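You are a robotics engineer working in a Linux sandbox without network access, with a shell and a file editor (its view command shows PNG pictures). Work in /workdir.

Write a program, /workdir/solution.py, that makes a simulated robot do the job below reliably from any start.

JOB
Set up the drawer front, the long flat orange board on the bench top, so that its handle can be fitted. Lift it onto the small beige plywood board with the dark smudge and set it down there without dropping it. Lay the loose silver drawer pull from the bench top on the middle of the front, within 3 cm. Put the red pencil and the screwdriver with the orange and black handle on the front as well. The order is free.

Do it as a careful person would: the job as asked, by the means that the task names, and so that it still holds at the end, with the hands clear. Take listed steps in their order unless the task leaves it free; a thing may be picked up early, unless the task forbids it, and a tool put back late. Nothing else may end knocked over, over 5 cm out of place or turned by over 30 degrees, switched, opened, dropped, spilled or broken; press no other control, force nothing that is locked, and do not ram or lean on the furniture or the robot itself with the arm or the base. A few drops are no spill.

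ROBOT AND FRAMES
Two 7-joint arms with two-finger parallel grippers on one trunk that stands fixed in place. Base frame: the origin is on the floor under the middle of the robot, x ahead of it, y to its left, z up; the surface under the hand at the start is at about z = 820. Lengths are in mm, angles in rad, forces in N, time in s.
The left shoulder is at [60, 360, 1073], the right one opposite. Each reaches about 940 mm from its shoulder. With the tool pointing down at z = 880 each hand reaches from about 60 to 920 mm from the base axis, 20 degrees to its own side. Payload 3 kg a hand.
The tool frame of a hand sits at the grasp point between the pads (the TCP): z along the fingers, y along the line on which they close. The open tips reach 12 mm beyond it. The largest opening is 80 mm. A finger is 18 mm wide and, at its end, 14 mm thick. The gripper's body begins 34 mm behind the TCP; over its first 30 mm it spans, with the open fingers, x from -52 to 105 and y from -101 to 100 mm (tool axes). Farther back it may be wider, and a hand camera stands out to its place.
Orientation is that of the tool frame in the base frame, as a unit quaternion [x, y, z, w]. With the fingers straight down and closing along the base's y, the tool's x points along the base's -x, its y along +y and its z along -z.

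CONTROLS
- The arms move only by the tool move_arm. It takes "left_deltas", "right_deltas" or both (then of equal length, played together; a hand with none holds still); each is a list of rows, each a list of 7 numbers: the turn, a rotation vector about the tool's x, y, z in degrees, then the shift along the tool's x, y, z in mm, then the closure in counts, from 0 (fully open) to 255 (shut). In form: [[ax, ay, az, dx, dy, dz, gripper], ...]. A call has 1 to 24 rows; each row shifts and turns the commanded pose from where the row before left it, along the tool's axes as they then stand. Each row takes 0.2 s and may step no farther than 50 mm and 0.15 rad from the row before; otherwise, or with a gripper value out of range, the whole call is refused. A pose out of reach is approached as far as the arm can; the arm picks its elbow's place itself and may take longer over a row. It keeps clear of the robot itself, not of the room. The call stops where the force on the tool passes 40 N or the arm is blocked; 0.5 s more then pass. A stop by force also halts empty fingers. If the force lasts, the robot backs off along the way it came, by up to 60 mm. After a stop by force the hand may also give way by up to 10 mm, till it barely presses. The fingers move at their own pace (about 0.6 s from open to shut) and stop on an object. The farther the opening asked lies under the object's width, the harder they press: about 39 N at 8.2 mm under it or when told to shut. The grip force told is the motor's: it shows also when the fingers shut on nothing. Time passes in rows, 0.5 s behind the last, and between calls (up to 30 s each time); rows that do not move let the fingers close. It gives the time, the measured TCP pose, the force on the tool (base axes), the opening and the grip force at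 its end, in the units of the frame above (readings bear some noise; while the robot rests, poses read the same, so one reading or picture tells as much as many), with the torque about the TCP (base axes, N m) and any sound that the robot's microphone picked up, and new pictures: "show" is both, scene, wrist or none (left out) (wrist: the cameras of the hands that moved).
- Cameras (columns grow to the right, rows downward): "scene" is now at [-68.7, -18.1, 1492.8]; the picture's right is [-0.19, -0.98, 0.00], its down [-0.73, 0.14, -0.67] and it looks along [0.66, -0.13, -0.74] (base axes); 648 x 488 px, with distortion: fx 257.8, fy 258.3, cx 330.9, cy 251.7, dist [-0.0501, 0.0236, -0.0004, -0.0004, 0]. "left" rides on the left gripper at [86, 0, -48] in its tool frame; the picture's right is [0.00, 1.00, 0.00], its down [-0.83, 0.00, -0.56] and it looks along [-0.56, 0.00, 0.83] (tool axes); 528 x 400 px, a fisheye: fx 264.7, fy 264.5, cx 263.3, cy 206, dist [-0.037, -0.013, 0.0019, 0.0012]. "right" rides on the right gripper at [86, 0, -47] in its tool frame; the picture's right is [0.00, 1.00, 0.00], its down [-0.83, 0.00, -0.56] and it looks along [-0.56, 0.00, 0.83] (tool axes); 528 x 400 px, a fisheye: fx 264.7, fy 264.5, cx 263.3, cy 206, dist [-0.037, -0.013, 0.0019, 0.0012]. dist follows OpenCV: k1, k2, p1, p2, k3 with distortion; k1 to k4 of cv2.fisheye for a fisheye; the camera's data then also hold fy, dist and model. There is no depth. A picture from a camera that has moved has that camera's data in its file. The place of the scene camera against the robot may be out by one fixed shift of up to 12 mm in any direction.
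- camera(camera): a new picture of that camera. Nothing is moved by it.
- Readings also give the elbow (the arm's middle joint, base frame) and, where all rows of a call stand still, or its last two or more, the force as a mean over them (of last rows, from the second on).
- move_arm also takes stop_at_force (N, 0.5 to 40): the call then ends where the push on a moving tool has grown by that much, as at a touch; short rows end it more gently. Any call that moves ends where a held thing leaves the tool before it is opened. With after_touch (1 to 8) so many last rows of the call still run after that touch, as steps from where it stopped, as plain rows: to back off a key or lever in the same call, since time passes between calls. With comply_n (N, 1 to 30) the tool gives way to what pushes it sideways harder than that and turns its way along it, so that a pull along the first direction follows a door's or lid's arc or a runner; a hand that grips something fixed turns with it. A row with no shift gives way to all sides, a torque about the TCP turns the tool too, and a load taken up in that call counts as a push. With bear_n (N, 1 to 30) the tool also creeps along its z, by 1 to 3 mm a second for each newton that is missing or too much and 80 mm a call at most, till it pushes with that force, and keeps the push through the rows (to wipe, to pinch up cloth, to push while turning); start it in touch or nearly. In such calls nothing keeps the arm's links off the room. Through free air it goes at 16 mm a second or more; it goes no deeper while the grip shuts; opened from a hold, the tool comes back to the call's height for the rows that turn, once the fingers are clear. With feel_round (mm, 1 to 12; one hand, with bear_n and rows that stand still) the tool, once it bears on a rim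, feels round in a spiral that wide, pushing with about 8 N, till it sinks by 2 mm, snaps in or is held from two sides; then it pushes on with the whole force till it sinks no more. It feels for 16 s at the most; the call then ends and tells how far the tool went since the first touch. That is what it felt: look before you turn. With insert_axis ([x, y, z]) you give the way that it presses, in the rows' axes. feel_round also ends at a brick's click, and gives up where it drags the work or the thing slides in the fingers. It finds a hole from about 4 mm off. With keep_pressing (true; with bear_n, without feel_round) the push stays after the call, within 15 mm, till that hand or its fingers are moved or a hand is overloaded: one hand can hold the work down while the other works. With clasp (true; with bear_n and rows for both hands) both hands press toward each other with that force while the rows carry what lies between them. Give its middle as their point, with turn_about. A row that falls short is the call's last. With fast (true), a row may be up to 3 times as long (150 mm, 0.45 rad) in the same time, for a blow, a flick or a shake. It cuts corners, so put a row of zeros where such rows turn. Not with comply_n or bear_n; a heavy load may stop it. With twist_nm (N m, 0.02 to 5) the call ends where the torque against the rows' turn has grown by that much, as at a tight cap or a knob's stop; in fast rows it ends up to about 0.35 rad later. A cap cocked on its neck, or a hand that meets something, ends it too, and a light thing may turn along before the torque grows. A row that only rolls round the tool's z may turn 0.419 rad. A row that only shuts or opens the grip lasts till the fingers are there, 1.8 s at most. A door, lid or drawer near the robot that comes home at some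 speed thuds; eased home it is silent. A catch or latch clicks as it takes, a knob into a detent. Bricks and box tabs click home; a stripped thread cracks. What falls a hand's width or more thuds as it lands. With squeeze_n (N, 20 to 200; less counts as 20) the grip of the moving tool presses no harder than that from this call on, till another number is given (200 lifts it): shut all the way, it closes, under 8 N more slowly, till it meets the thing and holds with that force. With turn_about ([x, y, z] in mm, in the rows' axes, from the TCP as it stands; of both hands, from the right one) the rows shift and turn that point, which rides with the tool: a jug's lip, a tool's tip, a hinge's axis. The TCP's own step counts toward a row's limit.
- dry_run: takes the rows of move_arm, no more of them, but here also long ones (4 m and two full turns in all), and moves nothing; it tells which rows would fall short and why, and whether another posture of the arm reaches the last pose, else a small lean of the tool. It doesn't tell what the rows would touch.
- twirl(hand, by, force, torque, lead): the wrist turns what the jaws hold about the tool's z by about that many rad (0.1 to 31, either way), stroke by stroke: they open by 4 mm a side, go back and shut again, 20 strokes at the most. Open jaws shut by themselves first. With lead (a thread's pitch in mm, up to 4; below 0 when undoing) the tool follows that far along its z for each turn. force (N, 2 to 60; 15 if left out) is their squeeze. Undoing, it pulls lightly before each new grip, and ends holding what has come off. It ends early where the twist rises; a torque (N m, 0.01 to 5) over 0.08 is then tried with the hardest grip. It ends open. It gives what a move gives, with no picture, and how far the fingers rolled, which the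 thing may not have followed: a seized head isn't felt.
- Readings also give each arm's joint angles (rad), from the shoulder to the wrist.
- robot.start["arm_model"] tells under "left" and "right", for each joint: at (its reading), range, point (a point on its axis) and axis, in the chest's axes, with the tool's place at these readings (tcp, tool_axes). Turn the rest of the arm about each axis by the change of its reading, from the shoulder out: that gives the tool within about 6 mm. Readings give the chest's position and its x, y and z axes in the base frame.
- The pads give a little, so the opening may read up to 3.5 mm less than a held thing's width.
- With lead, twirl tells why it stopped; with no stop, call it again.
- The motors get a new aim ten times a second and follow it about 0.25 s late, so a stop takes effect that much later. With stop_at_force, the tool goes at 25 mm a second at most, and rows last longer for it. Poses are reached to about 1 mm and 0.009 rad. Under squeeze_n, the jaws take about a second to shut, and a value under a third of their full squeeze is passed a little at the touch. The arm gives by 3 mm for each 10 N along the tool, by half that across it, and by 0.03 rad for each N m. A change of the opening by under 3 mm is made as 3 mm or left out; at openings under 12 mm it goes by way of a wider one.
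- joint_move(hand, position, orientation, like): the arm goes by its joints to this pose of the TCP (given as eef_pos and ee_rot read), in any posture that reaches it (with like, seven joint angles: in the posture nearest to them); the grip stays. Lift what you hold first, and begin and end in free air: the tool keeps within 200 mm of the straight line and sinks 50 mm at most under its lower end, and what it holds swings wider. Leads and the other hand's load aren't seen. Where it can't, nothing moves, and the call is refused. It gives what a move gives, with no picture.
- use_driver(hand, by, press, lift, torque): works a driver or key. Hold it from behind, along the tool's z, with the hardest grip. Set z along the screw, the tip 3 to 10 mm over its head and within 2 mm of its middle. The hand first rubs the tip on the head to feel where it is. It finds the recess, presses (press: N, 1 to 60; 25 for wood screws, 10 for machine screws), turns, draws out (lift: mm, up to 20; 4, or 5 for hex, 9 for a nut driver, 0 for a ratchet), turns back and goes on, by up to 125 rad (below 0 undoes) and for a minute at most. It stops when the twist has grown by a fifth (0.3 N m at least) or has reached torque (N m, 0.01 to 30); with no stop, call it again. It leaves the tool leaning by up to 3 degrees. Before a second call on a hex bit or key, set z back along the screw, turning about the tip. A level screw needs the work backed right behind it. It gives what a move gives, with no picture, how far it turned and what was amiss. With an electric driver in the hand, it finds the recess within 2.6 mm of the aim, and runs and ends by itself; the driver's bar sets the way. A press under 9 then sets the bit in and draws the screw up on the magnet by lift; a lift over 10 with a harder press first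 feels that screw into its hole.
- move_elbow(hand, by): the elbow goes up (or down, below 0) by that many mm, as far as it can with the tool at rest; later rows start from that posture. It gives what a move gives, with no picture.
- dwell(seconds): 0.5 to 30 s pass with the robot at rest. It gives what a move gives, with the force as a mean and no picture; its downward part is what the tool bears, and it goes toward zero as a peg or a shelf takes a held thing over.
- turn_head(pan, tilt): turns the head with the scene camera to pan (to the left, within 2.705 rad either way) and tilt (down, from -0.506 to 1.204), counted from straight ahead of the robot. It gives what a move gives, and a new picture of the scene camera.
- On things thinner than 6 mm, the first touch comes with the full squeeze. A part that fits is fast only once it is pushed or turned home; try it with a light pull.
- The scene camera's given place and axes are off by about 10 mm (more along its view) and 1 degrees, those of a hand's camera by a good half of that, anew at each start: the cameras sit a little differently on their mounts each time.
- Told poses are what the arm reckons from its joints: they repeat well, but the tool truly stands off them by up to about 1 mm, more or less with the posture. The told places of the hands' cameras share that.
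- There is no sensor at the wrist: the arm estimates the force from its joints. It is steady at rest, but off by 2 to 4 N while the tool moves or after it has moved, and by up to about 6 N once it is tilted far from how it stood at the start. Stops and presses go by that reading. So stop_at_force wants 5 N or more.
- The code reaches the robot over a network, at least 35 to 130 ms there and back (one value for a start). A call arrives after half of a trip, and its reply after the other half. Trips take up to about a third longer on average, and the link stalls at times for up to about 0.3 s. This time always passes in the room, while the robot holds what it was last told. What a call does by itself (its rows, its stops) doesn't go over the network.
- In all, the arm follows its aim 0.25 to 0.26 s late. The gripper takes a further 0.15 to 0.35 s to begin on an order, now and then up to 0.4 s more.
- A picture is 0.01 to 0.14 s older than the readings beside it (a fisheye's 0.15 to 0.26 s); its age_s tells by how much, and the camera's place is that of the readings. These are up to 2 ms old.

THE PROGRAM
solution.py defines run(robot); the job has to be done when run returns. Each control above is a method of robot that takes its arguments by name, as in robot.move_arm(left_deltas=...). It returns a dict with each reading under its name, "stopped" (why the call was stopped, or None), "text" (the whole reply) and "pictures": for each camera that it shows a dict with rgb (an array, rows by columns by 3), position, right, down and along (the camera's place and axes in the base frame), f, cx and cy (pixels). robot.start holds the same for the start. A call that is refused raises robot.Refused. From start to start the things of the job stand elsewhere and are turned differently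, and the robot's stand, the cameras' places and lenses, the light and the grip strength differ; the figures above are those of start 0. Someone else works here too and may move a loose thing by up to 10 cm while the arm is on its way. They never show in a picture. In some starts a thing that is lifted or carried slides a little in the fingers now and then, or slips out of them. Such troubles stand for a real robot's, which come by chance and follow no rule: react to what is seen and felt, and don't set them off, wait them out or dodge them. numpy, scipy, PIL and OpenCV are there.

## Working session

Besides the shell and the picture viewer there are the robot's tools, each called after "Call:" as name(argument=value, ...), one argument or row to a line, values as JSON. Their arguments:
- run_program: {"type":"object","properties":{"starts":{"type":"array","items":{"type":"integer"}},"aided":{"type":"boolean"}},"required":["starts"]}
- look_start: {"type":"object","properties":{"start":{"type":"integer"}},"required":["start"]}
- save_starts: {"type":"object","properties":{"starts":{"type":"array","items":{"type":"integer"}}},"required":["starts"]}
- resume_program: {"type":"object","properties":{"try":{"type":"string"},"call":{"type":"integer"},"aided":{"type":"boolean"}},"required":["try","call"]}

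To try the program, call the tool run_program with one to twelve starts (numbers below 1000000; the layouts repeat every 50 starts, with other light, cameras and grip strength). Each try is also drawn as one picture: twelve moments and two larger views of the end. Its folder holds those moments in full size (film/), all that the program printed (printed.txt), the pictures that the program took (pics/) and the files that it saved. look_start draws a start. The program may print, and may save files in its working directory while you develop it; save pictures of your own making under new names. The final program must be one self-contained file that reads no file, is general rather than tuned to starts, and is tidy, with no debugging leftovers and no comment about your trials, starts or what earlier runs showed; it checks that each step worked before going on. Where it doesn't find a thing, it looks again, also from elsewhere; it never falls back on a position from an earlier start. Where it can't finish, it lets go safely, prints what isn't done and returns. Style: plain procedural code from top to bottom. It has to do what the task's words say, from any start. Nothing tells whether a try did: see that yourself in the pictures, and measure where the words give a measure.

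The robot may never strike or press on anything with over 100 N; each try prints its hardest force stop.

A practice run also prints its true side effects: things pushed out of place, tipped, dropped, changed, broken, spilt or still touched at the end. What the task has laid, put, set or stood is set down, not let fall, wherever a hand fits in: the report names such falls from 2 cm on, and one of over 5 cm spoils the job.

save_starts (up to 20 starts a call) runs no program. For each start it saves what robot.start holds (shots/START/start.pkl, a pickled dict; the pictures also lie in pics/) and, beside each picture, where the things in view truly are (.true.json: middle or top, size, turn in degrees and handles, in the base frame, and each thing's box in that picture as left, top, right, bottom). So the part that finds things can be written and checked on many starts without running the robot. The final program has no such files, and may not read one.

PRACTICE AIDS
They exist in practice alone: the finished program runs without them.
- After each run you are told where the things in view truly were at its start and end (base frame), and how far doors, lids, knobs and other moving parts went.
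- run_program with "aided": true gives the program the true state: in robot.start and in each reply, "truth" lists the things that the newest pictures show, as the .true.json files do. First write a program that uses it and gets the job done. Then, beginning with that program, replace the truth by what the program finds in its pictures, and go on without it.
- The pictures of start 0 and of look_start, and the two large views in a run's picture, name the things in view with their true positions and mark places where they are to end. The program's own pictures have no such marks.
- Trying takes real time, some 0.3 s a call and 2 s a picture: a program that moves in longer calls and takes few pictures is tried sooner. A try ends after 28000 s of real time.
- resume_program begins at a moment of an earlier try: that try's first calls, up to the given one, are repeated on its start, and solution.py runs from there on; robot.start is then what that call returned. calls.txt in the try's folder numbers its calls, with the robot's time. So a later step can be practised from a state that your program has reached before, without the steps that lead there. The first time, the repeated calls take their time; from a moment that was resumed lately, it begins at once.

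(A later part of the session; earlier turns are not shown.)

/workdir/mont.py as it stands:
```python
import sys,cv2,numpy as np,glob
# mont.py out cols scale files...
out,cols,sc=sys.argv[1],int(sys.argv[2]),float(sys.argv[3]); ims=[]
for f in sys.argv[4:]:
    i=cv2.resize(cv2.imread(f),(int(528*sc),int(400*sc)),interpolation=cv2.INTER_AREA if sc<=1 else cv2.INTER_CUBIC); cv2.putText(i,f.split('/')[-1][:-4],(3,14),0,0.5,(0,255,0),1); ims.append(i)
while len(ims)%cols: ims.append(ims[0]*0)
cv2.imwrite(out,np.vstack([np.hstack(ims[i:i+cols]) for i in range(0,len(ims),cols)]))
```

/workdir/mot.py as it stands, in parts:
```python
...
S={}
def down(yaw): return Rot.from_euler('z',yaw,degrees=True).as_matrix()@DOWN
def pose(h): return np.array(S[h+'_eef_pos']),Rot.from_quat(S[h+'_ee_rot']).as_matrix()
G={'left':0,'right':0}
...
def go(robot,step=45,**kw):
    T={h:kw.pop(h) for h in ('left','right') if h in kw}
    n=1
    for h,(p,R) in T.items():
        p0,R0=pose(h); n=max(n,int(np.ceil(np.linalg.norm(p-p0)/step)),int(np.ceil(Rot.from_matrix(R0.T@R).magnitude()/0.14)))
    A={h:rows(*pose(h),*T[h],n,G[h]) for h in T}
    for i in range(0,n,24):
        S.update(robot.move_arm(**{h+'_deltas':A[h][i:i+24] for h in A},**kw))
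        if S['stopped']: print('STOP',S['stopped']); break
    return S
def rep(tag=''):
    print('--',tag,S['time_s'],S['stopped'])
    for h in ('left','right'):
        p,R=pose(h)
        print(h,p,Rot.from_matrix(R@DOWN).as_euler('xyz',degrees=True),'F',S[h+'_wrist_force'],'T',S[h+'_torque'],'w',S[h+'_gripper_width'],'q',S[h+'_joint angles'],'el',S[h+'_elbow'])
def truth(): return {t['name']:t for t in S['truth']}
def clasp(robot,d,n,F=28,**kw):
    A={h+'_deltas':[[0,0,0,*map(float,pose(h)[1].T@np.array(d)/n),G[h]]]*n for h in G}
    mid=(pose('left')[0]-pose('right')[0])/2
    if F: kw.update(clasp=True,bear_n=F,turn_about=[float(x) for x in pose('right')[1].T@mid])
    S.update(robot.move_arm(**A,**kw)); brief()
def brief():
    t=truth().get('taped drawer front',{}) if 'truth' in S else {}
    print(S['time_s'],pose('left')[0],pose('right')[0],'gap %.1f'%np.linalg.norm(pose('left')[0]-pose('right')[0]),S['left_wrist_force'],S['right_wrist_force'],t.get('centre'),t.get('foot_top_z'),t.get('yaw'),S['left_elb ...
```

```bash
cd /workdir; cat $(ls -d runs/* | tail -1)/printed.txt | cut -c1-135 | head -22
```

```text
== tilt 0 grip 0
12.7 [521.6 -15.4 851.8] [ 518.9 -644.7  849.8] gap 629.3 [-2.3, 13.6, 1.3] [1.9, -16.5, -1.5] [520.0, -330.0, 831.0] [820.0, 843.0] -9
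14.3 [522.2 -15.3 848.9] [ 519.3 -644.8  849.2] gap 629.5 [-0.3, 14.1, 4.5] [-1.4, -14.8, 5.2] [520.0, -330.0, 831.0] [820.0, 843.0] -9
15.9 [522.3 -15.3 844.6] [ 519.3 -644.8  849.2] gap 629.5 [-1.3, 14.9, 6.4] [-2.1, -13.7, 14.9] [520.0, -330.0, 831.0] [820.0, 843.0] -
17.6 [522.3 -15.2 840.3] [ 519.  -644.8  840.3] gap 629.6 [-1.9, 12.6, 4.6] [0.9, -13.3, 6.1] [520.0, -330.0, 831.0] [820.0, 843.0] -90
== tilt 4 grip 0
25.5 [520.4 -14.7 850. ] [ 518.9 -645.6  851.2] gap 630.9 [0.1, 15.7, -0.6] [-1.2, -14.4, -0.5] [520.0, -330.0, 831.0] [820.0, 843.0] -
27.2 [520.1 -14.9 845.6] [ 518.5 -645.5  846.4] gap 630.6 [1.3, 18.4, 1.5] [2.0, -14.5, 0.8] [520.0, -330.0, 831.0] [820.0, 843.0] -90.
28.8 [520.9 -14.6 841.5] [ 518.4 -645.5  841.7] gap 630.9 [-0.2, 16.3, -0.3] [0.5, -14.5, 0.5] [520.0, -330.0, 831.0] [820.0, 843.0] -9
30.5 [520.8 -14.8 836.3] [ 518.4 -645.5  837.6] gap 630.7 [-1.1, 13.9, 0.2] [0.8, -13.9, 1.4] [520.0, -330.0, 831.0] [820.0, 843.0] -90
== tilt 10 grip 0
38.1 [522.  -13.4 849.2] [ 520.1 -646.7  851. ] gap 633.3 [-0.6, 16.0, -0.4] [-0.6, -13.3, 0.1] [520.0, -330.0, 831.0] [820.0, 843.0] -
39.8 [521.9 -13.6 845. ] [ 520.  -646.6  847.1] gap 633.0 [-2.8, 16.7, -1.8] [-0.2, -15.3, -0.3] [520.0, -330.0, 831.0] [820.0, 843.0] 
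41.4 [522.3 -13.6 840.9] [ 520.  -646.6  842. ] gap 633.0 [0.6, 14.7, -0.1] [0.5, -15.1, -0.2] [520.0, -330.0, 831.0] [820.0, 843.0] -9
43.0 [522.6 -13.7 836.4] [ 520.6 -646.7  837.4] gap 633.0 [-0.2, 14.4, -0.2] [-0.2, -15.8, -0.3] [520.0, -330.0, 831.0] [820.0, 843.0] 
== tilt 25 grip 0
50.5 [523.  -11.3 845.9] [ 519.  -649.   848.9] gap 637.7 [-0.7, 15.6, 0.4] [-0.4, -15.8, -1.3] [520.0, -330.0, 831.0] [820.0, 843.0] -
52.2 [523.5 -11.3 841.6] [ 518.7 -649.1  844.5] gap 637.8 [-1.8, 14.8, -0.1] [-0.5, -16.1, 0.6] [520.0, -330.0, 831.0] [820.0, 843.0] -
53.8 [523.7 -11.3 837.4] [ 518.4 -649.1  839.7] gap 637.8 [-1.3, 15.4, -0.5] [0.6, -14.1, -1.1] [520.0, -330.0, 831.0] [820.0, 843.0] -
55.4 [524.1 -11.2 834.1] [ 518.1 -649.1  835.8] gap 637.9 [0.2, 14.8, 1.9] [0.1, -13.9, -0.9] [520.0, -330.0, 831.0] [820.0, 843.0] -90
== tilt 0 grip 255
63.2 [520.8 -15.4 850.1] [ 520.8 -644.7  851.5] gap 629.3 [-3.8, 14.9, 1.0] [-0.5, -15.8, -1.6] [520.0, -330.0, 831.0] [820.0, 843.0] -
```

```bash
cd /workdir; cat > e5.py <<'E'
def run(robot):
    S.update(robot.start); T=truth()
    c=np.array(T['taped drawer front']['centre'])
    def at(da,db,z,al):
        a=np.radians(al); n=np.array([np.sin(a),np.cos(a)])
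        A=np.array([89-80*np.cos(a),306]); B=np.array([89,306-80*np.sin(a)])
        p=(A+B)/2+9*n+[db,da]
        return dict(left=(np.r_[c[:2]+p,z],down(90-al)),right=(np.r_[c[:2]-p,z],down(90-al)))
    go(robot,**at(8,8,1000,70))
    for al in (45,70):
        print('== alpha',al)
        go(robot,**at(8,8,880,al),step=10); go(robot,**at(8,8,847,al),step=10); go(robot,**at(2,0,847,al),show='wrist');brief()
        clasp(robot,(0,0,0),10,F=12)
        for i in range(3): clasp(robot,(0,0,-4),5,F=12,show='wrist')
        go(robot,**at(8,8,836,al))
    go(robot,**at(2,0,834.5,al),step=3)
    clasp(robot,(0,0,0),8,F=28,show='wrist');rep()
    clasp(robot,(0,0,33),8,F=28,show='wrist');rep()
    for i in range(5): clasp(robot,(7,90,0),10,F=28,show='wrist')
    rep()
    for F in (20,15,12,10,8,6): clasp(robot,(0,0,0),10,F=F,show='wrist')
E
cat mot.py e5.py > solution.py
```

```text
(no output)
```

Call:
run_program(
  starts=[0],
  aided=true,
)

```text
start 0: the program ran to its end; ended at 58 s after 31 calls; force stops 9, the hardest at 81 N; side effects: taped front is still touched; picture: runs/008_start0/film.png
truly, at the start (base frame, mm): taped drawer front middle [520.0, -330.0, 831.0], turned -90.0 degrees; plywood board middle [556.0, 193.0, 829.0], turned -60.0 degrees; drawer pull middle [747.0, -58.0, 825.0], turned -90.0 degrees; pencil middle [765.0, 155.0, 824.0], turned -74.0 degrees; cross screwdriver middle [870.0, 331.0, 835.0], turned 27.0 degrees
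truly, at the end (base frame, mm): taped drawer front middle [520.0, -330.0, 831.0], turned -90.0 degrees; plywood board middle [556.0, 193.0, 829.0], turned -60.0 degrees; drawer pull middle [747.0, -58.0, 825.0], turned -90.0 degrees; pencil middle [765.0, 155.0, 824.0], turned -74.0 degrees; cross screwdriver middle [870.0, 331.0, 835.0], turned 27.0 degrees; side panel middle [795.0, -600.0, 835.0], turned -90.0 degrees
 -330.0, 831.0] [820.0, 843.0] -90.0 [293.9, 230.9, 1260.9] stopped in row 3 (right hand): the force on the tool passed its limit at 55 N (the readings are from after the stop); the commanded pose is now the measured one ['stops so far: 8, the hardest at 81 N', 'stopped in row 3 (right hand): the force on the tool passed its limit at 55 N (the readings are from after the stop); the commanded pose is now the measured one']
--  41.8 stopped in row 3 (right hand): the force on the tool passed its limit at 55 N (the readings are from after the stop); the commanded pose is now the measured one
left [602.9 -43.  836. ] [ 0.77 -0.25 20.17] F [-1.4, 1.5, -0.8] T [-0.38, -0.06, 0.05] w 80.0 q [0.433, 0.709, 0.236, 1.681, -0.232, 0.789, 1.133] el [293.9, 230.9, 1260.9]
right [ 433.6 -600.4  837.4] [-0.16 -0.32 16.44] F [-3.4, -7.2, -0.1] T [-0.16, 0.19, 0.02] w 80.0 q [-0.073, 0.197, -0.459, 2.583, 0.236, 0.384, -1.028] el [192.0, -406.0, 1368.0]
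44.7 [602.  -52.9 835.5] [ 433.5 -600.4  837.9] gap 572.8 [-0.5, 0.9, -0.6] [-0.3, -5.0, -0.1] [520.0, -330.0, 831.0] [820.0, 843.0] -90.0 [293.9, 225.0, 1257.3] stopped in row 10 (right hand): the force on the tool passed its limit at 42 N (the readings are from after the stop); the commanded pose is now the measured one ['stops so far: 9, the hardest at 81 N', 'stopped in row 10 (right hand): the force on the tool passed its limit at 42 N (the readings are from after the stop); the commanded pose is now the measured one']
47.3 [601.9 -58.9 837.1] [ 433.4 -600.   838.2] gap 566.7 [3.4, 4.4, 0.8] [-5.6, -27.4, -2.3] [520.0, -330.0, 831.0] [820.0, 843.0] -90.0 [294.1, 222.8, 1255.1]  ['stops so far: 9, the hardest at 81 N']
49.9 [601.9 -58.9 837. ] [ 433.4 -600.   838.2] gap 566.7 [3.9, 1.8, 0.1] [-5.3, -24.5, -1.6] [520.0, -330.0, 831.0] [820.0, 843.0] -90.0 [294.1, 223.1, 1255.8]  ['stops so far: 9, the hardest at 81 N']
52.7 [601.9 -58.9 837. ] [ 433.4 -600.   838.2] gap 566.7 [3.9, 2.0, -0.1] [-5.0, -21.6, -1.5] [520.0, -330.0, 831.0] [820.0, 843.0] -90.0 [294.1, 223.1, 1255.8]  ['stops so far: 9, the hardest at 81 N']
55.4 [601.9 -58.9 837. ] [ 433.4 -600.   838.2] gap 566.7 [4.0, -0.3, -0.4] [-1.5, -16.4, -1.9] [520.0, -330.0, 831.0] [820.0, 843.0] -90.0 [293.1, 223.0, 1256.0]  ['stops so far: 9, the hardest at 81 N']
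58.0 [602.  -58.5 836.9] [ 433.4 -600.   838.2] gap 567.1 [3.0, -1.0, 0.2] [-0.9, -13.9, -1.7] [520.0, -330.0, 831.0] [820.0, 843.0] -90.0 [294.1, 223.0, 1255.9]  ['stops so far: 9, the hardest at 81 N']
```

```bash
cd /workdir; cat $(ls -d runs/* | tail -1)/printed.txt | cut -c1-135 | head -24
```

```text
== alpha 45
10.3 [587.3 -43.9 846.7] [ 452.9 -616.4  847. ] gap 588.1 [0.1, -0.1, -1.6] [-0.4, 0.2, 2.2] [520.0, -330.0, 831.0] [820.0, 843.0] -90.
13.0 [587.8 -47.2 848.1] [ 452.8 -613.8  847. ] gap 582.5 [0.8, 8.2, 0.4] [-4.4, -15.9, -1.1] [520.0, -330.0, 831.0] [820.0, 843.0] -90
14.7 [587.5 -47.3 845.2] [ 452.6 -613.6  846. ] gap 582.1 [1.1, 7.7, 2.2] [-6.7, -11.5, 5.8] [520.0, -330.0, 831.0] [820.0, 843.0] -90.
16.3 [587.6 -47.1 840.8] [ 452.5 -613.7  842.9] gap 582.5 [-1.2, 8.3, 4.6] [-7.6, -12.5, 8.4] [520.0, -330.0, 831.0] [820.0, 843.0] -90
17.9 [587.6 -47.2 837.6] [ 452.6 -613.8  842.6] gap 582.5 [-0.3, 10.8, 4.8] [-12.1, -11.2, 18.0] [520.0, -330.0, 831.0] [820.0, 843.0] 
STOP stopped in row 1 (right hand): the force on the tool passed its limit at 57 N (the readings are from after the stop); the commande
== alpha 70
23.1 [603.9 -55.7 846.2] [ 436.2 -602.9  847.1] gap 572.3 [-1.5, 1.4, 1.8] [-0.8, 0.3, -0.3] [520.0, -330.0, 831.0] [820.0, 843.0] -90.
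25.8 [603.  -59.4 845.8] [ 436.6 -601.7  847.1] gap 567.3 [0.2, 7.3, -0.6] [-8.9, -15.3, -1.0] [520.0, -330.0, 831.0] [820.0, 843.0] -9
27.4 [602.9 -59.4 843.2] [ 436.5 -601.7  846.6] gap 567.3 [1.2, 11.0, 3.6] [-13.1, -14.1, 9.7] [520.0, -330.0, 831.0] [820.0, 843.0] -9
29.0 [603.  -59.5 842.5] [ 436.6 -601.7  843.1] gap 567.2 [0.4, 9.5, 9.3] [-10.3, -15.3, 8.8] [520.0, -330.0, 831.0] [820.0, 843.0] -90
30.7 [602.9 -59.3 839.2] [ 436.6 -601.7  842.6] gap 567.3 [0.8, 5.3, 4.4] [-10.5, -11.6, 16.3] [520.0, -330.0, 831.0] [820.0, 843.0] -9
STOP stopped in row 1 (right hand): the force on the tool passed its limit at 81 N (the readings are from after the stop); the commande
35.2 [602.7 -59.4 835.4] [ 436.1 -601.5  834.6] gap 567.1 [-1.2, 23.9, 2.9] [-10.3, -34.8, -3.6] [520.0, -330.0, 831.0] [820.0, 843.0] 
--  35.2 None
left [602.7 -59.4 835.4] [ 0.66 -0.23 20.15] F [-1.2, 23.9, 2.9] T [-0.13, -0.02, -0.28] w 80.2 q [0.447, 0.737, 0.246, 1.634, -0.243, 
right [ 436.1 -601.5  834.6] [ 0.25  0.07 19.7 ] F [-10.3, -34.8, -3.6] T [-0.14, -0.02, 0.37] w 80.2 q [-0.072, 0.215, -0.457, 2.566, 
36.4 [602.8 -59.3 835.1] [ 435.8 -601.6  834.8] gap 567.4 [-0.9, 2.0, -1.0] [-0.6, -4.6, -0.5] [520.0, -330.0, 831.0] [820.0, 843.0] -9
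--  36.4 stopped in row 3 (right hand): the force on the tool passed its limit at 43 N (the readings are from after the stop); the comm
left [602.8 -59.3 835.1] [ 0.77 -0.25 20.03] F [-0.9, 2.0, -1.0] T [-0.32, -0.08, -0.02] w 80.0 q [0.45, 0.737, 0.244, 1.634, -0.241, 0
right [ 435.8 -601.6  834.8] [ 0.17  0.32 19.45] F [-0.6, -4.6, -0.5] T [-0.17, 0.18, -0.2] w 80.0 q [-0.07, 0.215, -0.461, 2.566, 0.24
37.5 [603.4 -57.4 836. ] [ 435.5 -601.   835.4] gap 568.9 [-0.3, 0.5, 0.4] [-2.8, -5.4, -1.5] [520.0, -330.0, 831.0] [820.0, 843.0] -90
38.5 [602.7 -54.  835.8] [ 435.1 -600.8  835.7] gap 571.9 [-1.1, 0.9, -0.4] [-2.0, -6.2, 0.8] [520.0, -330.0, 831.0] [820.0, 843.0] -90
```

```bash
cd /workdir; sed -n 17,36p runs/008_start0/printed.txt | sed 's/(the readings.*//' | cut -c1-260; cd runs/008_start0/pics; ls | grep png | tr '\n' ' '; python3 /workdir/mont.py /workdir/v/a.png 3 1 018_left.png 018_right.png 031_right.png ../film/11*
```

```text
left [602.7 -59.4 835.4] [ 0.66 -0.23 20.15] F [-1.2, 23.9, 2.9] T [-0.13, -0.02, -0.28] w 80.2 q [0.447, 0.737, 0.246, 1.634, -0.243, 0.81, 1.154] el [296.1, 224.2, 1252.9]
right [ 436.1 -601.5  834.6] [ 0.25  0.07 19.7 ] F [-10.3, -34.8, -3.6] T [-0.14, -0.02, 0.37] w 80.2 q [-0.072, 0.215, -0.457, 2.566, 0.248, 0.398, -1.094] el [196.9, -406.2, 1366.0]
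36.4 [602.8 -59.3 835.1] [ 435.8 -601.6  834.8] gap 567.4 [-0.9, 2.0, -1.0] [-0.6, -4.6, -0.5] [520.0, -330.0, 831.0] [820.0, 843.0] -90.0 [296.1, 224.2, 1252.9] stopped in row 3 (right hand): the force on the tool passed its limit at 43 N 
--  36.4 stopped in row 3 (right hand): the force on the tool passed its limit at 43 N 
left [602.8 -59.3 835.1] [ 0.77 -0.25 20.03] F [-0.9, 2.0, -1.0] T [-0.32, -0.08, -0.02] w 80.0 q [0.45, 0.737, 0.244, 1.634, -0.241, 0.808, 1.152] el [296.1, 224.2, 1252.9]
right [ 435.8 -601.6  834.8] [ 0.17  0.32 19.45] F [-0.6, -4.6, -0.5] T [-0.17, 0.18, -0.2] w 80.0 q [-0.07, 0.215, -0.461, 2.566, 0.243, 0.4, -1.086] el [196.9, -406.2, 1366.0]
37.5 [603.4 -57.4 836. ] [ 435.5 -601.   835.4] gap 568.9 [-0.3, 0.5, 0.4] [-2.8, -5.4, -1.5] [520.0, -330.0, 831.0] [820.0, 843.0] -90.0 [296.0, 224.8, 1254.0] stopped in row 3 (right hand): the force on the tool passed its limit at 49 N 
38.5 [602.7 -54.  835.8] [ 435.1 -600.8  835.7] gap 571.9 [-1.1, 0.9, -0.4] [-2.0, -6.2, 0.8] [520.0, -330.0, 831.0] [820.0, 843.0] -90.0 [295.1, 226.0, 1255.9] stopped in row 3 (right hand): the force on the tool passed its limit at 48 N 
39.6 [602.6 -50.4 835.6] [ 434.6 -600.6  836.4] gap 575.3 [-0.9, 1.0, 0.6] [-2.9, -4.8, 1.1] [520.0, -330.0, 831.0] [820.0, 843.0] -90.0 [294.9, 227.9, 1258.0] stopped in row 3 (right hand): the force on the tool passed its limit at 54 N 
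40.7 [603.4 -47.2 836. ] [ 434.1 -600.7  837. ] gap 578.8 [-0.2, 0.2, -0.3] [-3.1, -9.0, 1.5] [520.0, -330.0, 831.0] [820.0, 843.0] -90.0 [294.1, 229.1, 1258.0] stopped in row 3 (right hand): the force on the tool passed its limit at 68 N 
41.8 [602.9 -43.  836. ] [ 433.6 -600.4  837.4] gap 582.5 [-1.4, 1.5, -0.8] [-3.4, -7.2, -0.1] [520.0, -330.0, 831.0] [820.0, 843.0] -90.0 [293.9, 230.9, 1260.9] stopped in row 3 (right hand): the force on the tool passed its limit at 55 N 
--  41.8 stopped in row 3 (right hand): the force on the tool passed its limit at 55 N 
left [602.9 -43.  836. ] [ 0.77 -0.25 20.17] F [-1.4, 1.5, -0.8] T [-0.38, -0.06, 0.05] w 80.0 q [0.433, 0.709, 0.236, 1.681, -0.232, 0.789, 1.133] el [293.9, 230.9, 1260.9]
right [ 433.6 -600.4  837.4] [-0.16 -0.32 16.44] F [-3.4, -7.2, -0.1] T [-0.16, 0.19, 0.02] w 80.0 q [-0.073, 0.197, -0.459, 2.583, 0.236, 0.384, -1.028] el [192.0, -406.0, 1368.0]
44.7 [602.  -52.9 835.5] [ 433.5 -600.4  837.9] gap 572.8 [-0.5, 0.9, -0.6] [-0.3, -5.0, -0.1] [520.0, -330.0, 831.0] [820.0, 843.0] -90.0 [293.9, 225.0, 1257.3] stopped in row 10 (right hand): the force on the tool passed its limit at 42 N 
47.3 [601.9 -58.9 837.1] [ 433.4 -600.   838.2] gap 566.7 [3.4, 4.4, 0.8] [-5.6, -27.4, -2.3] [520.0, -330.0, 831.0] [820.0, 843.0] -90.0 [294.1, 222.8, 1255.1]  ['stops so far: 9, the hardest at 81 N']
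49.9 [601.9 -58.9 837. ] [ 433.4 -600.   838.2] gap 566.7 [3.9, 1.8, 0.1] [-5.3, -24.5, -1.6] [520.0, -330.0, 831.0] [820.0, 843.0] -90.0 [294.1, 223.1, 1255.8]  ['stops so far: 9, the hardest at 81 N']
52.7 [601.9 -58.9 837. ] [ 433.4 -600.   838.2] gap 566.7 [3.9, 2.0, -0.1] [-5.0, -21.6, -1.5] [520.0, -330.0, 831.0] [820.0, 843.0] -90.0 [294.1, 223.1, 1255.8]  ['stops so far: 9, the hardest at 81 N']
55.4 [601.9 -58.9 837. ] [ 433.4 -600.   838.2] gap 566.7 [4.0, -0.3, -0.4] [-1.5, -16.4, -1.9] [520.0, -330.0, 831.0] [820.0, 843.0] -90.0 [293.1, 223.0, 1256.0]  ['stops so far: 9, the hardest at 81 N']
58.0 [602.  -58.5 836.9] [ 433.4 -600.   838.2] gap 567.1 [3.0, -1.0, 0.2] [-0.9, -13.9, -1.7] [520.0, -330.0, 831.0] [820.0, 843.0] -90.0 [294.1, 223.0, 1255.9]  ['stops so far: 9, the hardest at 81 N']
000_left.png 000_right.png 000_scene.png 005_left.png 005_right.png 008_left.png 008_right.png 009_left.png 009_right.png 010_left.png 010_right.png 015_left.png 015_right.png 018_left.png 018_right.png 019_left.png 019_right.png 020_left.png 020_right.png 024_left.png 024_right.png 025_left.png 025_right.png 026_left.png 026_right.png 028_left.png 028_right.png 029_left.png 029_right.png 030_left.png 030_right.png 031_left.png 031_right.png 032_left.png 032_right.png 034_left.png 034_right.png 035_left.png 035_right.png 037_left.png 037_right.png 038_left.png 038_right.png 040_left.png 040_right.png 
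```

View /workdir/runs/008_start0/film.png

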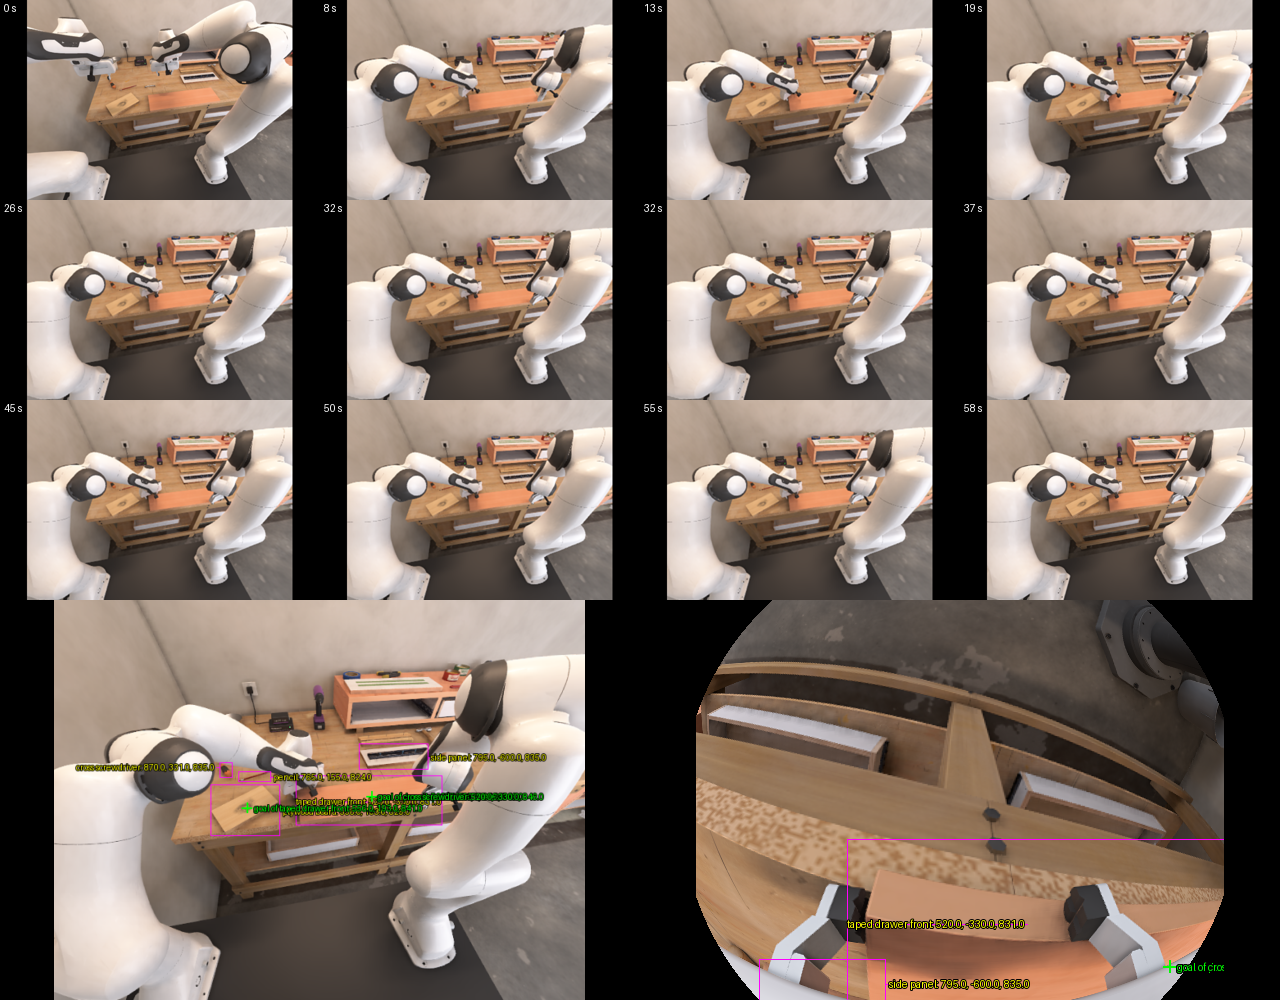

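```bash
cd /workdir; python3 - <<'E'
s=open('mot.py').read()
i=s.index('def brief')
s=s[:i]+'''def brief():
    t=truth().get('taped drawer front',{}) if 'truth' in S else {}
    print(S['time_s'],pose('left')[0],pose('right')[0],'gap %.1f'%np.linalg.norm(pose('left')[0]-pose('right')[0]),S['left_wrist_force'],S['right_wrist_force'],t.get('centre'),t.get('foot_top_z'),t.get('yaw'),(S['stopped'] or '')[:80])
'''
open('mot.py','w').write(s.replace("print('STOP',S['stopped'])","print('STOP',S['stopped'][:80])"))
E
cat > e6.py <<'E'
def run(robot):
    S.update(robot.start); T=truth()
    c=np.array(T['taped drawer front']['centre'])
    def L(x,y,z,yaw,**kw): go(robot,left=(np.array([c[0]+x,c[1]+306+y,z]),down(yaw)),**kw); brief()
    go(robot,right=(np.array([520,-660,1000.]),down(90)))
    L(0,15,900,90);L(0,15,836,90,step=15)
    for k in range(3): L(0,5-5*k,836,90,step=1,stop_at_force=20,show='both')
    L(0,15,900,90)
    c=np.array(truth()['taped drawer front']['centre'])
    L(88,-28,900,20);L(88,-28,835,20,step=15)
    for k in range(3): L(88,-40-5*k,835,20,step=1,stop_at_force=20,show='both')
E
cat mot.py e6.py > solution.py
```

```text
(no output)
```

Call:
run_program(
  starts=[0],
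  aided=true,
)

```text
start 0: the program ran to its end; ended at 30 s after 12 calls; force stops 0; side effects: taped front is still touched; picture: runs/009_start0/film.png
truly, at the start (base frame, mm): taped drawer front middle [520.0, -330.0, 831.0], turned -90.0 degrees; plywood board middle [556.0, 193.0, 829.0], turned -60.0 degrees; drawer pull middle [747.0, -58.0, 825.0], turned -90.0 degrees; pencil middle [765.0, 155.0, 824.0], turned -74.0 degrees; cross screwdriver middle [870.0, 331.0, 835.0], turned 27.0 degrees
truly, at the end (base frame, mm): taped drawer front middle [520.0, -330.0, 831.0], turned -90.0 degrees; plywood board middle [556.0, 193.0, 829.0], turned -60.0 degrees; drawer pull middle [747.0, -58.0, 825.0], turned -90.0 degrees; pencil middle [765.0, 155.0, 824.0], turned -74.0 degrees; cross screwdriver middle [870.0, 331.0, 835.0], turned 27.0 degrees; third runner screw middle [795.0, -695.0, 847.0], slid to 0.0 (shut 0.0, open 12.0); second runner screw middle [795.0, -620.0, 847.0], slid to 0.0 (shut 0.0, open 12.0); side panel middle [795.0, -600.0, 835.0], turned -90.0 degrees; first runner screw middle [795.0, -490.0, 847.0], slid to 0.0 (shut 0.0, open 12.0)
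truly, parts that move: third runner screw slides from 0 (shut) to 12 (open) mm: 0 at the start, 0 to 0 on the way, 0 at the end; second runner screw slides from 0 (shut) to 12 (open) mm: 0 at the start, 0 to 0 on the way, 0 at the end; first runner screw slides from 0 (shut) to 12 (open) mm: 0 at the start, 0 to 0 on the way, 0 at the end
6.3 [521.1  -8.8 900.9] [ 519.8 -660.2 1000.4] gap 659.0 [0.7, -0.7, -2.5] [-0.5, -0.3, -0.3] [520.0, -330.0, 831.0] [820.0, 843.0] -90.0 
8.1 [519.2  -8.9 835.5] [ 519.8 -660.3 1000.2] gap 671.9 [0.6, -1.7, -0.5] [0.3, -0.2, -0.3] [520.0, -330.0, 831.0] [820.0, 843.0] -90.0 
10.9 [520.2 -15.5 835.8] [ 519.9 -659.9 1000.5] gap 665.1 [-2.7, 10.8, 1.6] [0.5, -0.1, -0.2] [520.0, -330.0, 831.0] [820.0, 843.0] -90.0 
STOP stopped in row 9 (left hand): the force on the tool changed by as much as was as
13.7 [520.4 -15.5 836.1] [ 519.9 -660.1 1000.4] gap 665.2 [1.8, 4.2, -0.5] [0.3, 0.4, 0.6] [520.0, -330.0, 831.0] [820.0, 843.0] -90.0 stopped in row 9 (left hand): the force on the tool changed by as much as was as
STOP stopped in row 9 (left hand): the force on the tool changed by as much as was as
16.2 [520.3 -15.5 836.3] [ 519.7 -660.3 1000.5] gap 665.4 [-0.3, -0.1, -0.6] [0.1, 0.6, -0.1] [520.0, -330.0, 831.0] [820.0, 843.0] -90.0 stopped in row 9 (left hand): the force on the tool changed by as much as was as
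17.2 [519.2 -10.3 899.8] [ 519.5 -660.7 1000.4] gap 658.1 [-1.9, -0.6, 0.2] [1.1, 0.6, 0.2] [520.0, -330.0, 831.0] [820.0, 843.0] -90.0 
19.7 [609.7 -50.9 899.8] [ 519.5 -660.3 1000.6] gap 624.2 [-1.2, 0.9, -1.0] [0.3, 0.5, -0.3] [520.0, -330.0, 831.0] [820.0, 843.0] -90.0 
21.3 [608.1 -52.4 835.3] [ 519.4 -660.5 1000.5] gap 636.4 [0.5, 1.0, 0.1] [-0.1, 0.7, 1.4] [520.0, -330.0, 831.0] [820.0, 843.0] -90.0 
24.4 [608.8 -59.3 834.1] [ 519.3 -660.3 1000.7] gap 630.1 [-5.4, 9.6, 0.9] [-0.2, 0.7, 1.3] [520.0, -330.0, 831.0] [820.0, 843.0] -90.0 
STOP stopped in row 10 (left hand): the force on the tool changed by as much as was a
27.0 [609.3 -59.1 834. ] [ 519.3 -660.6 1000.6] gap 630.6 [-1.9, 4.6, 0.4] [1.3, 0.0, -0.1] [520.0, -330.0, 831.0] [820.0, 843.0] -90.0 stopped in row 10 (left hand): the force on the tool changed by as much as was a
STOP stopped in row 11 (left hand): the force on the tool changed by as much as was a
29.8 [608.6 -59.1 834. ] [ 519.1 -660.7 1000.6] gap 630.6 [-1.8, 1.5, 0.4] [0.4, 0.9, 0.9] [520.0, -330.0, 831.0] [820.0, 843.0] -90.0 stopped in row 11 (left hand): the force on the tool changed by as much as was a
```

```bash
cd /workdir; cat >> mot.py <<'E'
def shift(robot,n,**kw):
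    A={h+'_deltas':[[0,0,0,*map(float,pose(h)[1].T@np.array(d,float)/n),G[h]]]*n for h in G if (d:=kw.pop(h,None)) is not None}
    S.update(robot.move_arm(**A,**kw)); brief()
E
cat > e7.py <<'E'
def run(robot):
    S.update(robot.start); T=truth()
    c=np.array(T['taped drawer front']['centre'])
    go(robot,right=(np.array([330,-330,900.]),Rot.from_euler('y',-40,degrees=True).as_matrix()@down(0)))
    go(robot,right=(np.array([330,-330,845.]),Rot.from_euler('y',-40,degrees=True).as_matrix()@down(0)),show='wrist')
    go(robot,right=(np.array([330,-330,1000.]),down(0)))
    def at(da,db,z,al):
        a=np.radians(al); n=np.array([np.sin(a),np.cos(a)])
        A=np.array([89-80*np.cos(a),306]); B=np.array([89,306-80*np.sin(a)])
        p=(A+B)/2+9*n+[db,da]
        return dict(left=(np.r_[c[:2]+p,z],down(90-al)),right=(np.r_[c[:2]-p,z],down(90-al)))
    al=60
    go(robot,**at(8,8,1000,al))
    go(robot,**at(8,8,860,al),step=25); go(robot,**at(7,5,834.5,al),step=10);brief()
    sg={'left':1,'right':-1}
    def press(ax,F,n=8):
        e=np.eye(3)[ax]
        for i in range(n):
            err={h:F-sg[h]*S[h+'_wrist_force'][ax] for h in G}
            if max(abs(v) for v in err.values())<2: break
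            shift(robot,2,**{h:-sg[h]*e*np.clip(err[h]*0.15,-2,2) for h in G})
    press(0,9); print('B'); press(1,24); rep()
    for i in range(6): shift(robot,2,left=(0,0,1),right=(0,0,1),show='wrist' if i%2 else 'none')
    shift(robot,6,left=(0,0,26),right=(0,0,26),show='wrist');rep()
    for i in range(5): shift(robot,10,left=(7,90,0),right=(7,90,0),show='wrist')
    rep()
    shift(robot,3,left=(0,0,-5),right=(0,0,-5),show='wrist')
    for F in (20,15,12,10,8,6): clasp(robot,(0,0,0),10,F=F,show='wrist')
E
cat mot.py e7.py > solution.py
```

```text
(no output)
```

Call:
run_program(
  starts=[0],
  aided=true,
)

```text
start 0: the program ran to its end; ended at 56 s after 41 calls; force stops 0; side effects: none; picture: runs/010_start0/film.png
truly, at the start (base frame, mm): taped drawer front middle [520.0, -330.0, 831.0], turned -90.0 degrees; plywood board middle [556.0, 193.0, 829.0], turned -60.0 degrees; drawer pull middle [747.0, -58.0, 825.0], turned -90.0 degrees; pencil middle [765.0, 155.0, 824.0], turned -74.0 degrees; cross screwdriver middle [870.0, 331.0, 835.0], turned 27.0 degrees
truly, at the end (base frame, mm): taped drawer front middle [520.0, -330.0, 831.0], turned -90.0 degrees; plywood board middle [556.0, 193.0, 829.0], turned -60.0 degrees; drawer pull middle [747.0, -58.0, 825.0], turned -90.0 degrees; pencil middle [765.0, 155.0, 824.0], turned -74.0 degrees; cross screwdriver middle [870.0, 331.0, 835.0], turned 27.0 degrees
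11.8 -501.6  894.2] gap 540.2 [0.4, 1.4, -0.4] [-0.5, -0.3, 0.7] [520.0, -330.0, 831.0] [820.0, 843.0] -90.0 
--  38.8 None
left [563.6  14.7 941. ] [ 0.04  0.22 21.9 ] F [0.4, 1.4, -0.4] T [-0.17, 0.21, 0.04] w 80.0 q [0.305, 0.353, 0.312, 1.965, -0.138, 0.846, 1.075] el [227.0, 281.0, 1342.0]
right [ 411.8 -501.6  894.2] [-1.71 -5.75 19.92] F [-0.5, -0.3, 0.7] T [-0.14, -0.17, 0.04] w 80.0 q [2.079, -0.281, -2.395, 2.283, 2.862, -0.572, -3.604] el [179.9, -460.0, 1360.0]
41.5 [570.6 104.9 941. ] [ 418.  -411.5  894.2] gap 540.5 [-1.8, 0.6, 0.7] [0.4, -0.8, 0.3] [520.0, -330.0, 831.0] [820.0, 843.0] -90.0 
44.1 [577.2 194.3 940.9] [ 425.  -321.8  894.1] gap 540.1 [-0.3, 0.0, -1.4] [-0.3, -0.9, -0.1] [520.0, -330.0, 831.0] [820.0, 843.0] -90.0 
46.6 [583.3 275.9 940.4] [ 429.4 -250.3  892.8] gap 550.3 [-1.7, -1.8, -1.1] [1.4, -0.6, 0.0] [520.0, -330.0, 831.0] [820.0, 843.0] -90.0 
47.8 [585.2 303.6 940.4] [ 430.3 -233.6  891.7] gap 561.2 [-2.2, -2.2, -1.2] [0.8, -0.9, -0.8] [520.0, -330.0, 831.0] [820.0, 843.0] -90.0 
49.0 [587.8 329.8 940.7] [ 429.8 -216.8  890.3] gap 571.2 [-0.9, 0.9, -1.7] [0.8, -1.3, 0.2] [520.0, -330.0, 831.0] [820.0, 843.0] -90.0 
--  49.0 None
left [587.8 329.8 940.7] [-0.09  0.13 21.9 ] F [-0.9, 0.9, -1.7] T [-0.11, -0.21, -0.18] w 80.0 q [-0.063, 0.127, 0.119, 2.276, -0.019, 0.744, 0.452] el [182.0, 358.1, 1376.0]
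right [ 429.8 -216.8  890.3] [-1.26 -7.7  20.29] F [0.8, -1.3, 0.2] T [0.11, 0.06, 0.01] w 80.0 q [2.876, -0.311, -2.358, 2.272, 2.648, -0.567, -2.606] el [222.2, -344.1, 1356.1]
50.3 [587.9 330.3 935.7] [ 429.4 -216.6  885.3] gap 571.6 [-1.0, -0.6, 0.0] [0.6, -0.8, 0.9] [520.0, -330.0, 831.0] [820.0, 843.0] -90.0 
51.5 [582.5 313.4 933.9] [ 432.6 -206.1  884.7] gap 542.9 [-2.2, 0.8, -1.7] [1.6, -1.6, 0.0] [520.0, -330.0, 831.0] [820.0, 843.0] -90.0 
52.4 [581.9 308.3 933.8] [ 432.6 -205.5  884.7] gap 537.3 [-2.1, 0.3, -1.4] [1.1, 0.7, 1.1] [520.0, -330.0, 831.0] [820.0, 843.0] -90.0 
53.3 [580.1 304.6 933.6] [ 431.5 -205.   883.6] gap 533.2 [0.3, 0.5, 1.3] [-0.3, 0.1, 0.2] [520.0, -330.0, 831.0] [820.0, 843.0] -90.0 
54.1 [579.6 301.  933.4] [ 431.7 -204.3  883.6] gap 528.9 [0.6, 1.6, 0.1] [0.5, -0.2, 1.1] [520.0, -330.0, 831.0] [820.0, 843.0] -90.0 
55.0 [579.1 299.2 932.1] [ 431.  -203.   882.9] gap 525.9 [-0.2, 1.0, -0.5] [1.0, 0.9, 0.6] [520.0, -330.0, 831.0] [820.0, 843.0] -90.0 
55.8 [578.6 297.4 932.1] [ 430.9 -201.9  882.9] gap 523.0 [1.4, -0.2, 0.8] [1.6, -0.3, 0.0] [520.0, -330.0, 831.0] [820.0, 843.0] -90.0
```

```bash
cd /workdir; D=$(ls -d runs/* | tail -1); cat $D/printed.txt | cut -c1-135 | head -n -16; python3 mont.py v/a.png 1 2.5 $(ls $D/pics/*right.png | sed -n 2p)
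```

```text
12.2 [575.9  30.4 931.4] [ 401.4 -517.   890.7] gap 576.0 [-0.6, 1.1, 0.5] [-0.3, 0.7, -0.5] [520.0, -330.0, 831.0] [820.0, 843.0] -90.
13.2 [574.8  30.7 931.1] [ 402.7 -517.1  890.8] gap 575.6 [-2.2, -0.2, 0.9] [0.3, 0.2, 1.2] [520.0, -330.0, 831.0] [820.0, 843.0] -90.0
14.3 [572.8  29.7 931.2] [ 404.4 -516.8  890.5] gap 573.3 [0.1, -0.6, -2.0] [-1.5, 1.0, -0.5] [520.0, -330.0, 831.0] [820.0, 843.0] -90
15.3 [572.2  30.2 930.9] [ 405.5 -517.   890.5] gap 573.5 [1.3, -1.3, -1.3] [0.5, 0.5, 0.3] [520.0, -330.0, 831.0] [820.0, 843.0] -90.0
16.4 [570.2  30.3 931. ] [ 406.4 -517.3  890.6] gap 573.0 [-1.3, -1.5, 0.8] [-0.4, 1.4, 0.0] [520.0, -330.0, 831.0] [820.0, 843.0] -90.
17.4 [569.1  30.8 930.6] [ 407.7 -516.8  890.4] gap 572.3 [-0.6, -0.6, -0.5] [0.7, 0.0, 0.6] [520.0, -330.0, 831.0] [820.0, 843.0] -90.
18.4 [567.5  30.7 931.2] [ 409.3 -517.2  890.2] gap 571.8 [-2.6, -0.1, -0.2] [0.8, 0.0, 1.1] [520.0, -330.0, 831.0] [820.0, 843.0] -90.
19.7 [565.1  30.  930.8] [ 411.1 -517.7  890.3] gap 570.4 [-0.8, -0.2, 0.0] [0.8, 0.6, 0.1] [520.0, -330.0, 831.0] [820.0, 843.0] -90.0
20.7 [564.3  30.5 930.9] [ 411.7 -517.6  890.3] gap 570.4 [-0.5, -0.2, -0.2] [-0.5, -0.3, -0.7] [520.0, -330.0, 831.0] [820.0, 843.0] -
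B
22.5 [563.9  28.9 930.9] [ 412.3 -515.3  890.6] gap 566.4 [-0.5, 0.0, -0.2] [-0.7, -0.3, 0.6] [520.0, -330.0, 831.0] [820.0, 843.0] -90
24.3 [563.6  26.3 930.7] [ 412.3 -513.   889.8] gap 561.6 [-1.7, 0.7, 1.4] [-0.6, 0.6, 1.3] [520.0, -330.0, 831.0] [820.0, 843.0] -90.0
25.3 [564.   24.6 931.3] [ 412.7 -511.4  890.1] gap 558.5 [-0.5, 0.9, -1.9] [-0.1, -0.3, 0.0] [520.0, -330.0, 831.0] [820.0, 843.0] -90
26.4 [563.7  22.2 931.2] [ 411.9 -509.3  890.4] gap 554.3 [-2.3, 0.8, -0.9] [1.8, -0.4, -0.2] [520.0, -330.0, 831.0] [820.0, 843.0] -90
27.4 [563.4  21.1 931.3] [ 412.5 -507.9  890.4] gap 551.6 [-0.6, 1.8, 1.3] [1.0, -1.3, 0.7] [520.0, -330.0, 831.0] [820.0, 843.0] -90.0
28.4 [563.8  18.9 931.4] [ 412.6 -505.8  890.7] gap 547.6 [-0.9, -0.8, -1.0] [-0.7, -0.2, 0.7] [520.0, -330.0, 831.0] [820.0, 843.0] -9
29.4 [563.6  17.1 931.5] [ 412.3 -504.1  890.4] gap 544.3 [-1.4, 0.6, -0.1] [-0.3, -0.6, 0.0] [520.0, -330.0, 831.0] [820.0, 843.0] -90
30.6 [563.3  14.8 931. ] [ 412.7 -502.1  890.6] gap 539.9 [-2.1, -0.5, 0.3] [0.8, -0.7, -0.2] [520.0, -330.0, 831.0] [820.0, 843.0] -90
--  30.6 None
left [563.3  14.8 931. ] [ 0.04  0.22 21.9 ] F [-2.1, -0.5, 0.3] T [0.06, 0.0, 0.08] w 80.0 q [0.307, 0.37, 0.309, 1.97, -0.147, 0.826,
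right [ 412.7 -502.1  890.6] [-1.52 -5.32 19.9 ] F [0.8, -0.7, -0.2] T [-0.07, 0.02, 0.08] w 80.0 q [2.1, -0.295, -2.412, 2.274, 2.852,
31.7 [563.2  14.6 932. ] [ 412.6 -502.1  891.7] gap 539.7 [-0.2, -1.3, 0.6] [1.8, -1.4, 0.2] [520.0, -330.0, 831.0] [820.0, 843.0] -90.
32.7 [563.6  14.7 932.9] [ 411.7 -502.2  892.1] gap 540.3 [-0.7, -2.6, 1.4] [1.2, 0.3, 0.7] [520.0, -330.0, 831.0] [820.0, 843.0] -90.0
33.8 [563.4  14.9 934. ] [ 411.8 -502.1  893.3] gap 540.3 [-0.3, -1.1, 0.6] [0.7, 0.0, -0.4] [520.0, -330.0, 831.0] [820.0, 843.0] -90.
34.8 [563.3  14.5 935. ] [ 411.8 -502.1  893.2] gap 540.0 [-1.5, -0.4, -0.9] [0.7, 0.1, -0.2] [520.0, -330.0, 831.0] [820.0, 843.0] -90
36.0 [563.5  14.8 936. ] [ 411.7 -501.9  894.3] gap 540.1 [-0.9, 0.9, 0.5] [0.2, 0.8, 0.4] [520.0, -330.0, 831.0] [820.0, 843.0] -90.0 
37.2 [563.3  14.8 937. ] [ 411.8 -501.8  895.3] gap 540.0 [-0.2, 0.4, 0.1] [-1.1, 0.7, 0.4] [520.0, -330.0, 831.0] [820.0, 843.0] -90.0
38.8 [563.6  14.7 941. ] [ 411.8 -501.6  894.2] gap 540.2 [0.4, 1.4, -0.4] [-0.5, -0.3, 0.7] [520.0, -330.0, 831.0] [820.0, 843.0] -90.
--  38.8 None
left [563.6  14.7 941. ] [ 0.04  0.22 21.9 ] F [0.4, 1.4, -0.4] T [-0.17, 0.21, 0.04] w 80.0 q [0.305, 0.353, 0.312, 1.965, -0.138, 0.8
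```

View /workdir/v/a.png

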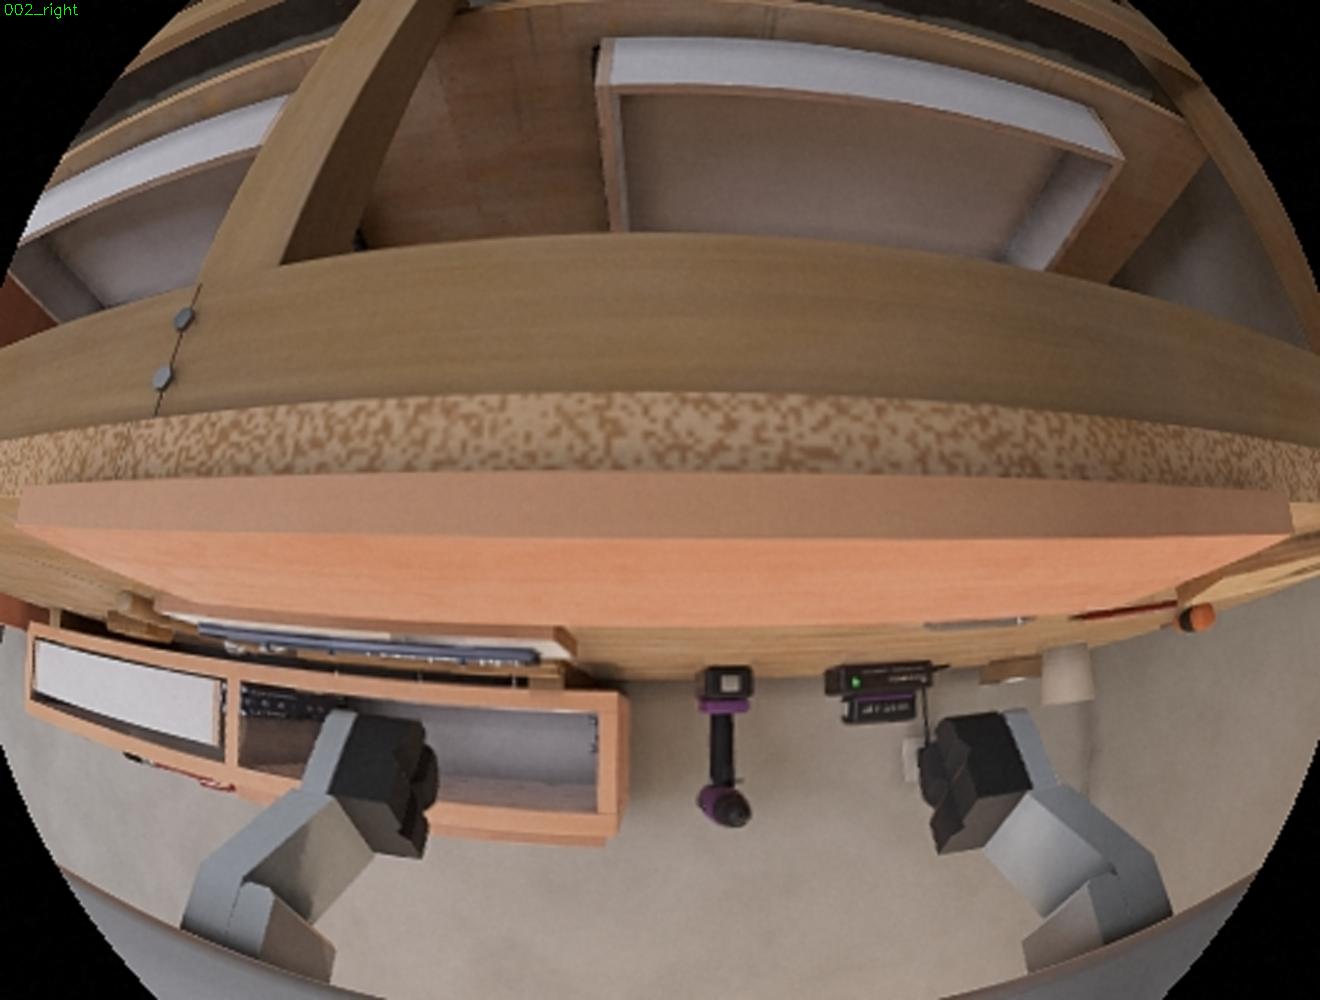

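```bash
cd /workdir; sed -i '/330,-330/d' e7.py; sed -i 's/range(n):$/range(n):/; s/def press(ax,F,n=8)/def press(ax,F,n=10)/' e7.py; cat mot.py e7.py > solution.py
```

```text
(no output)
```

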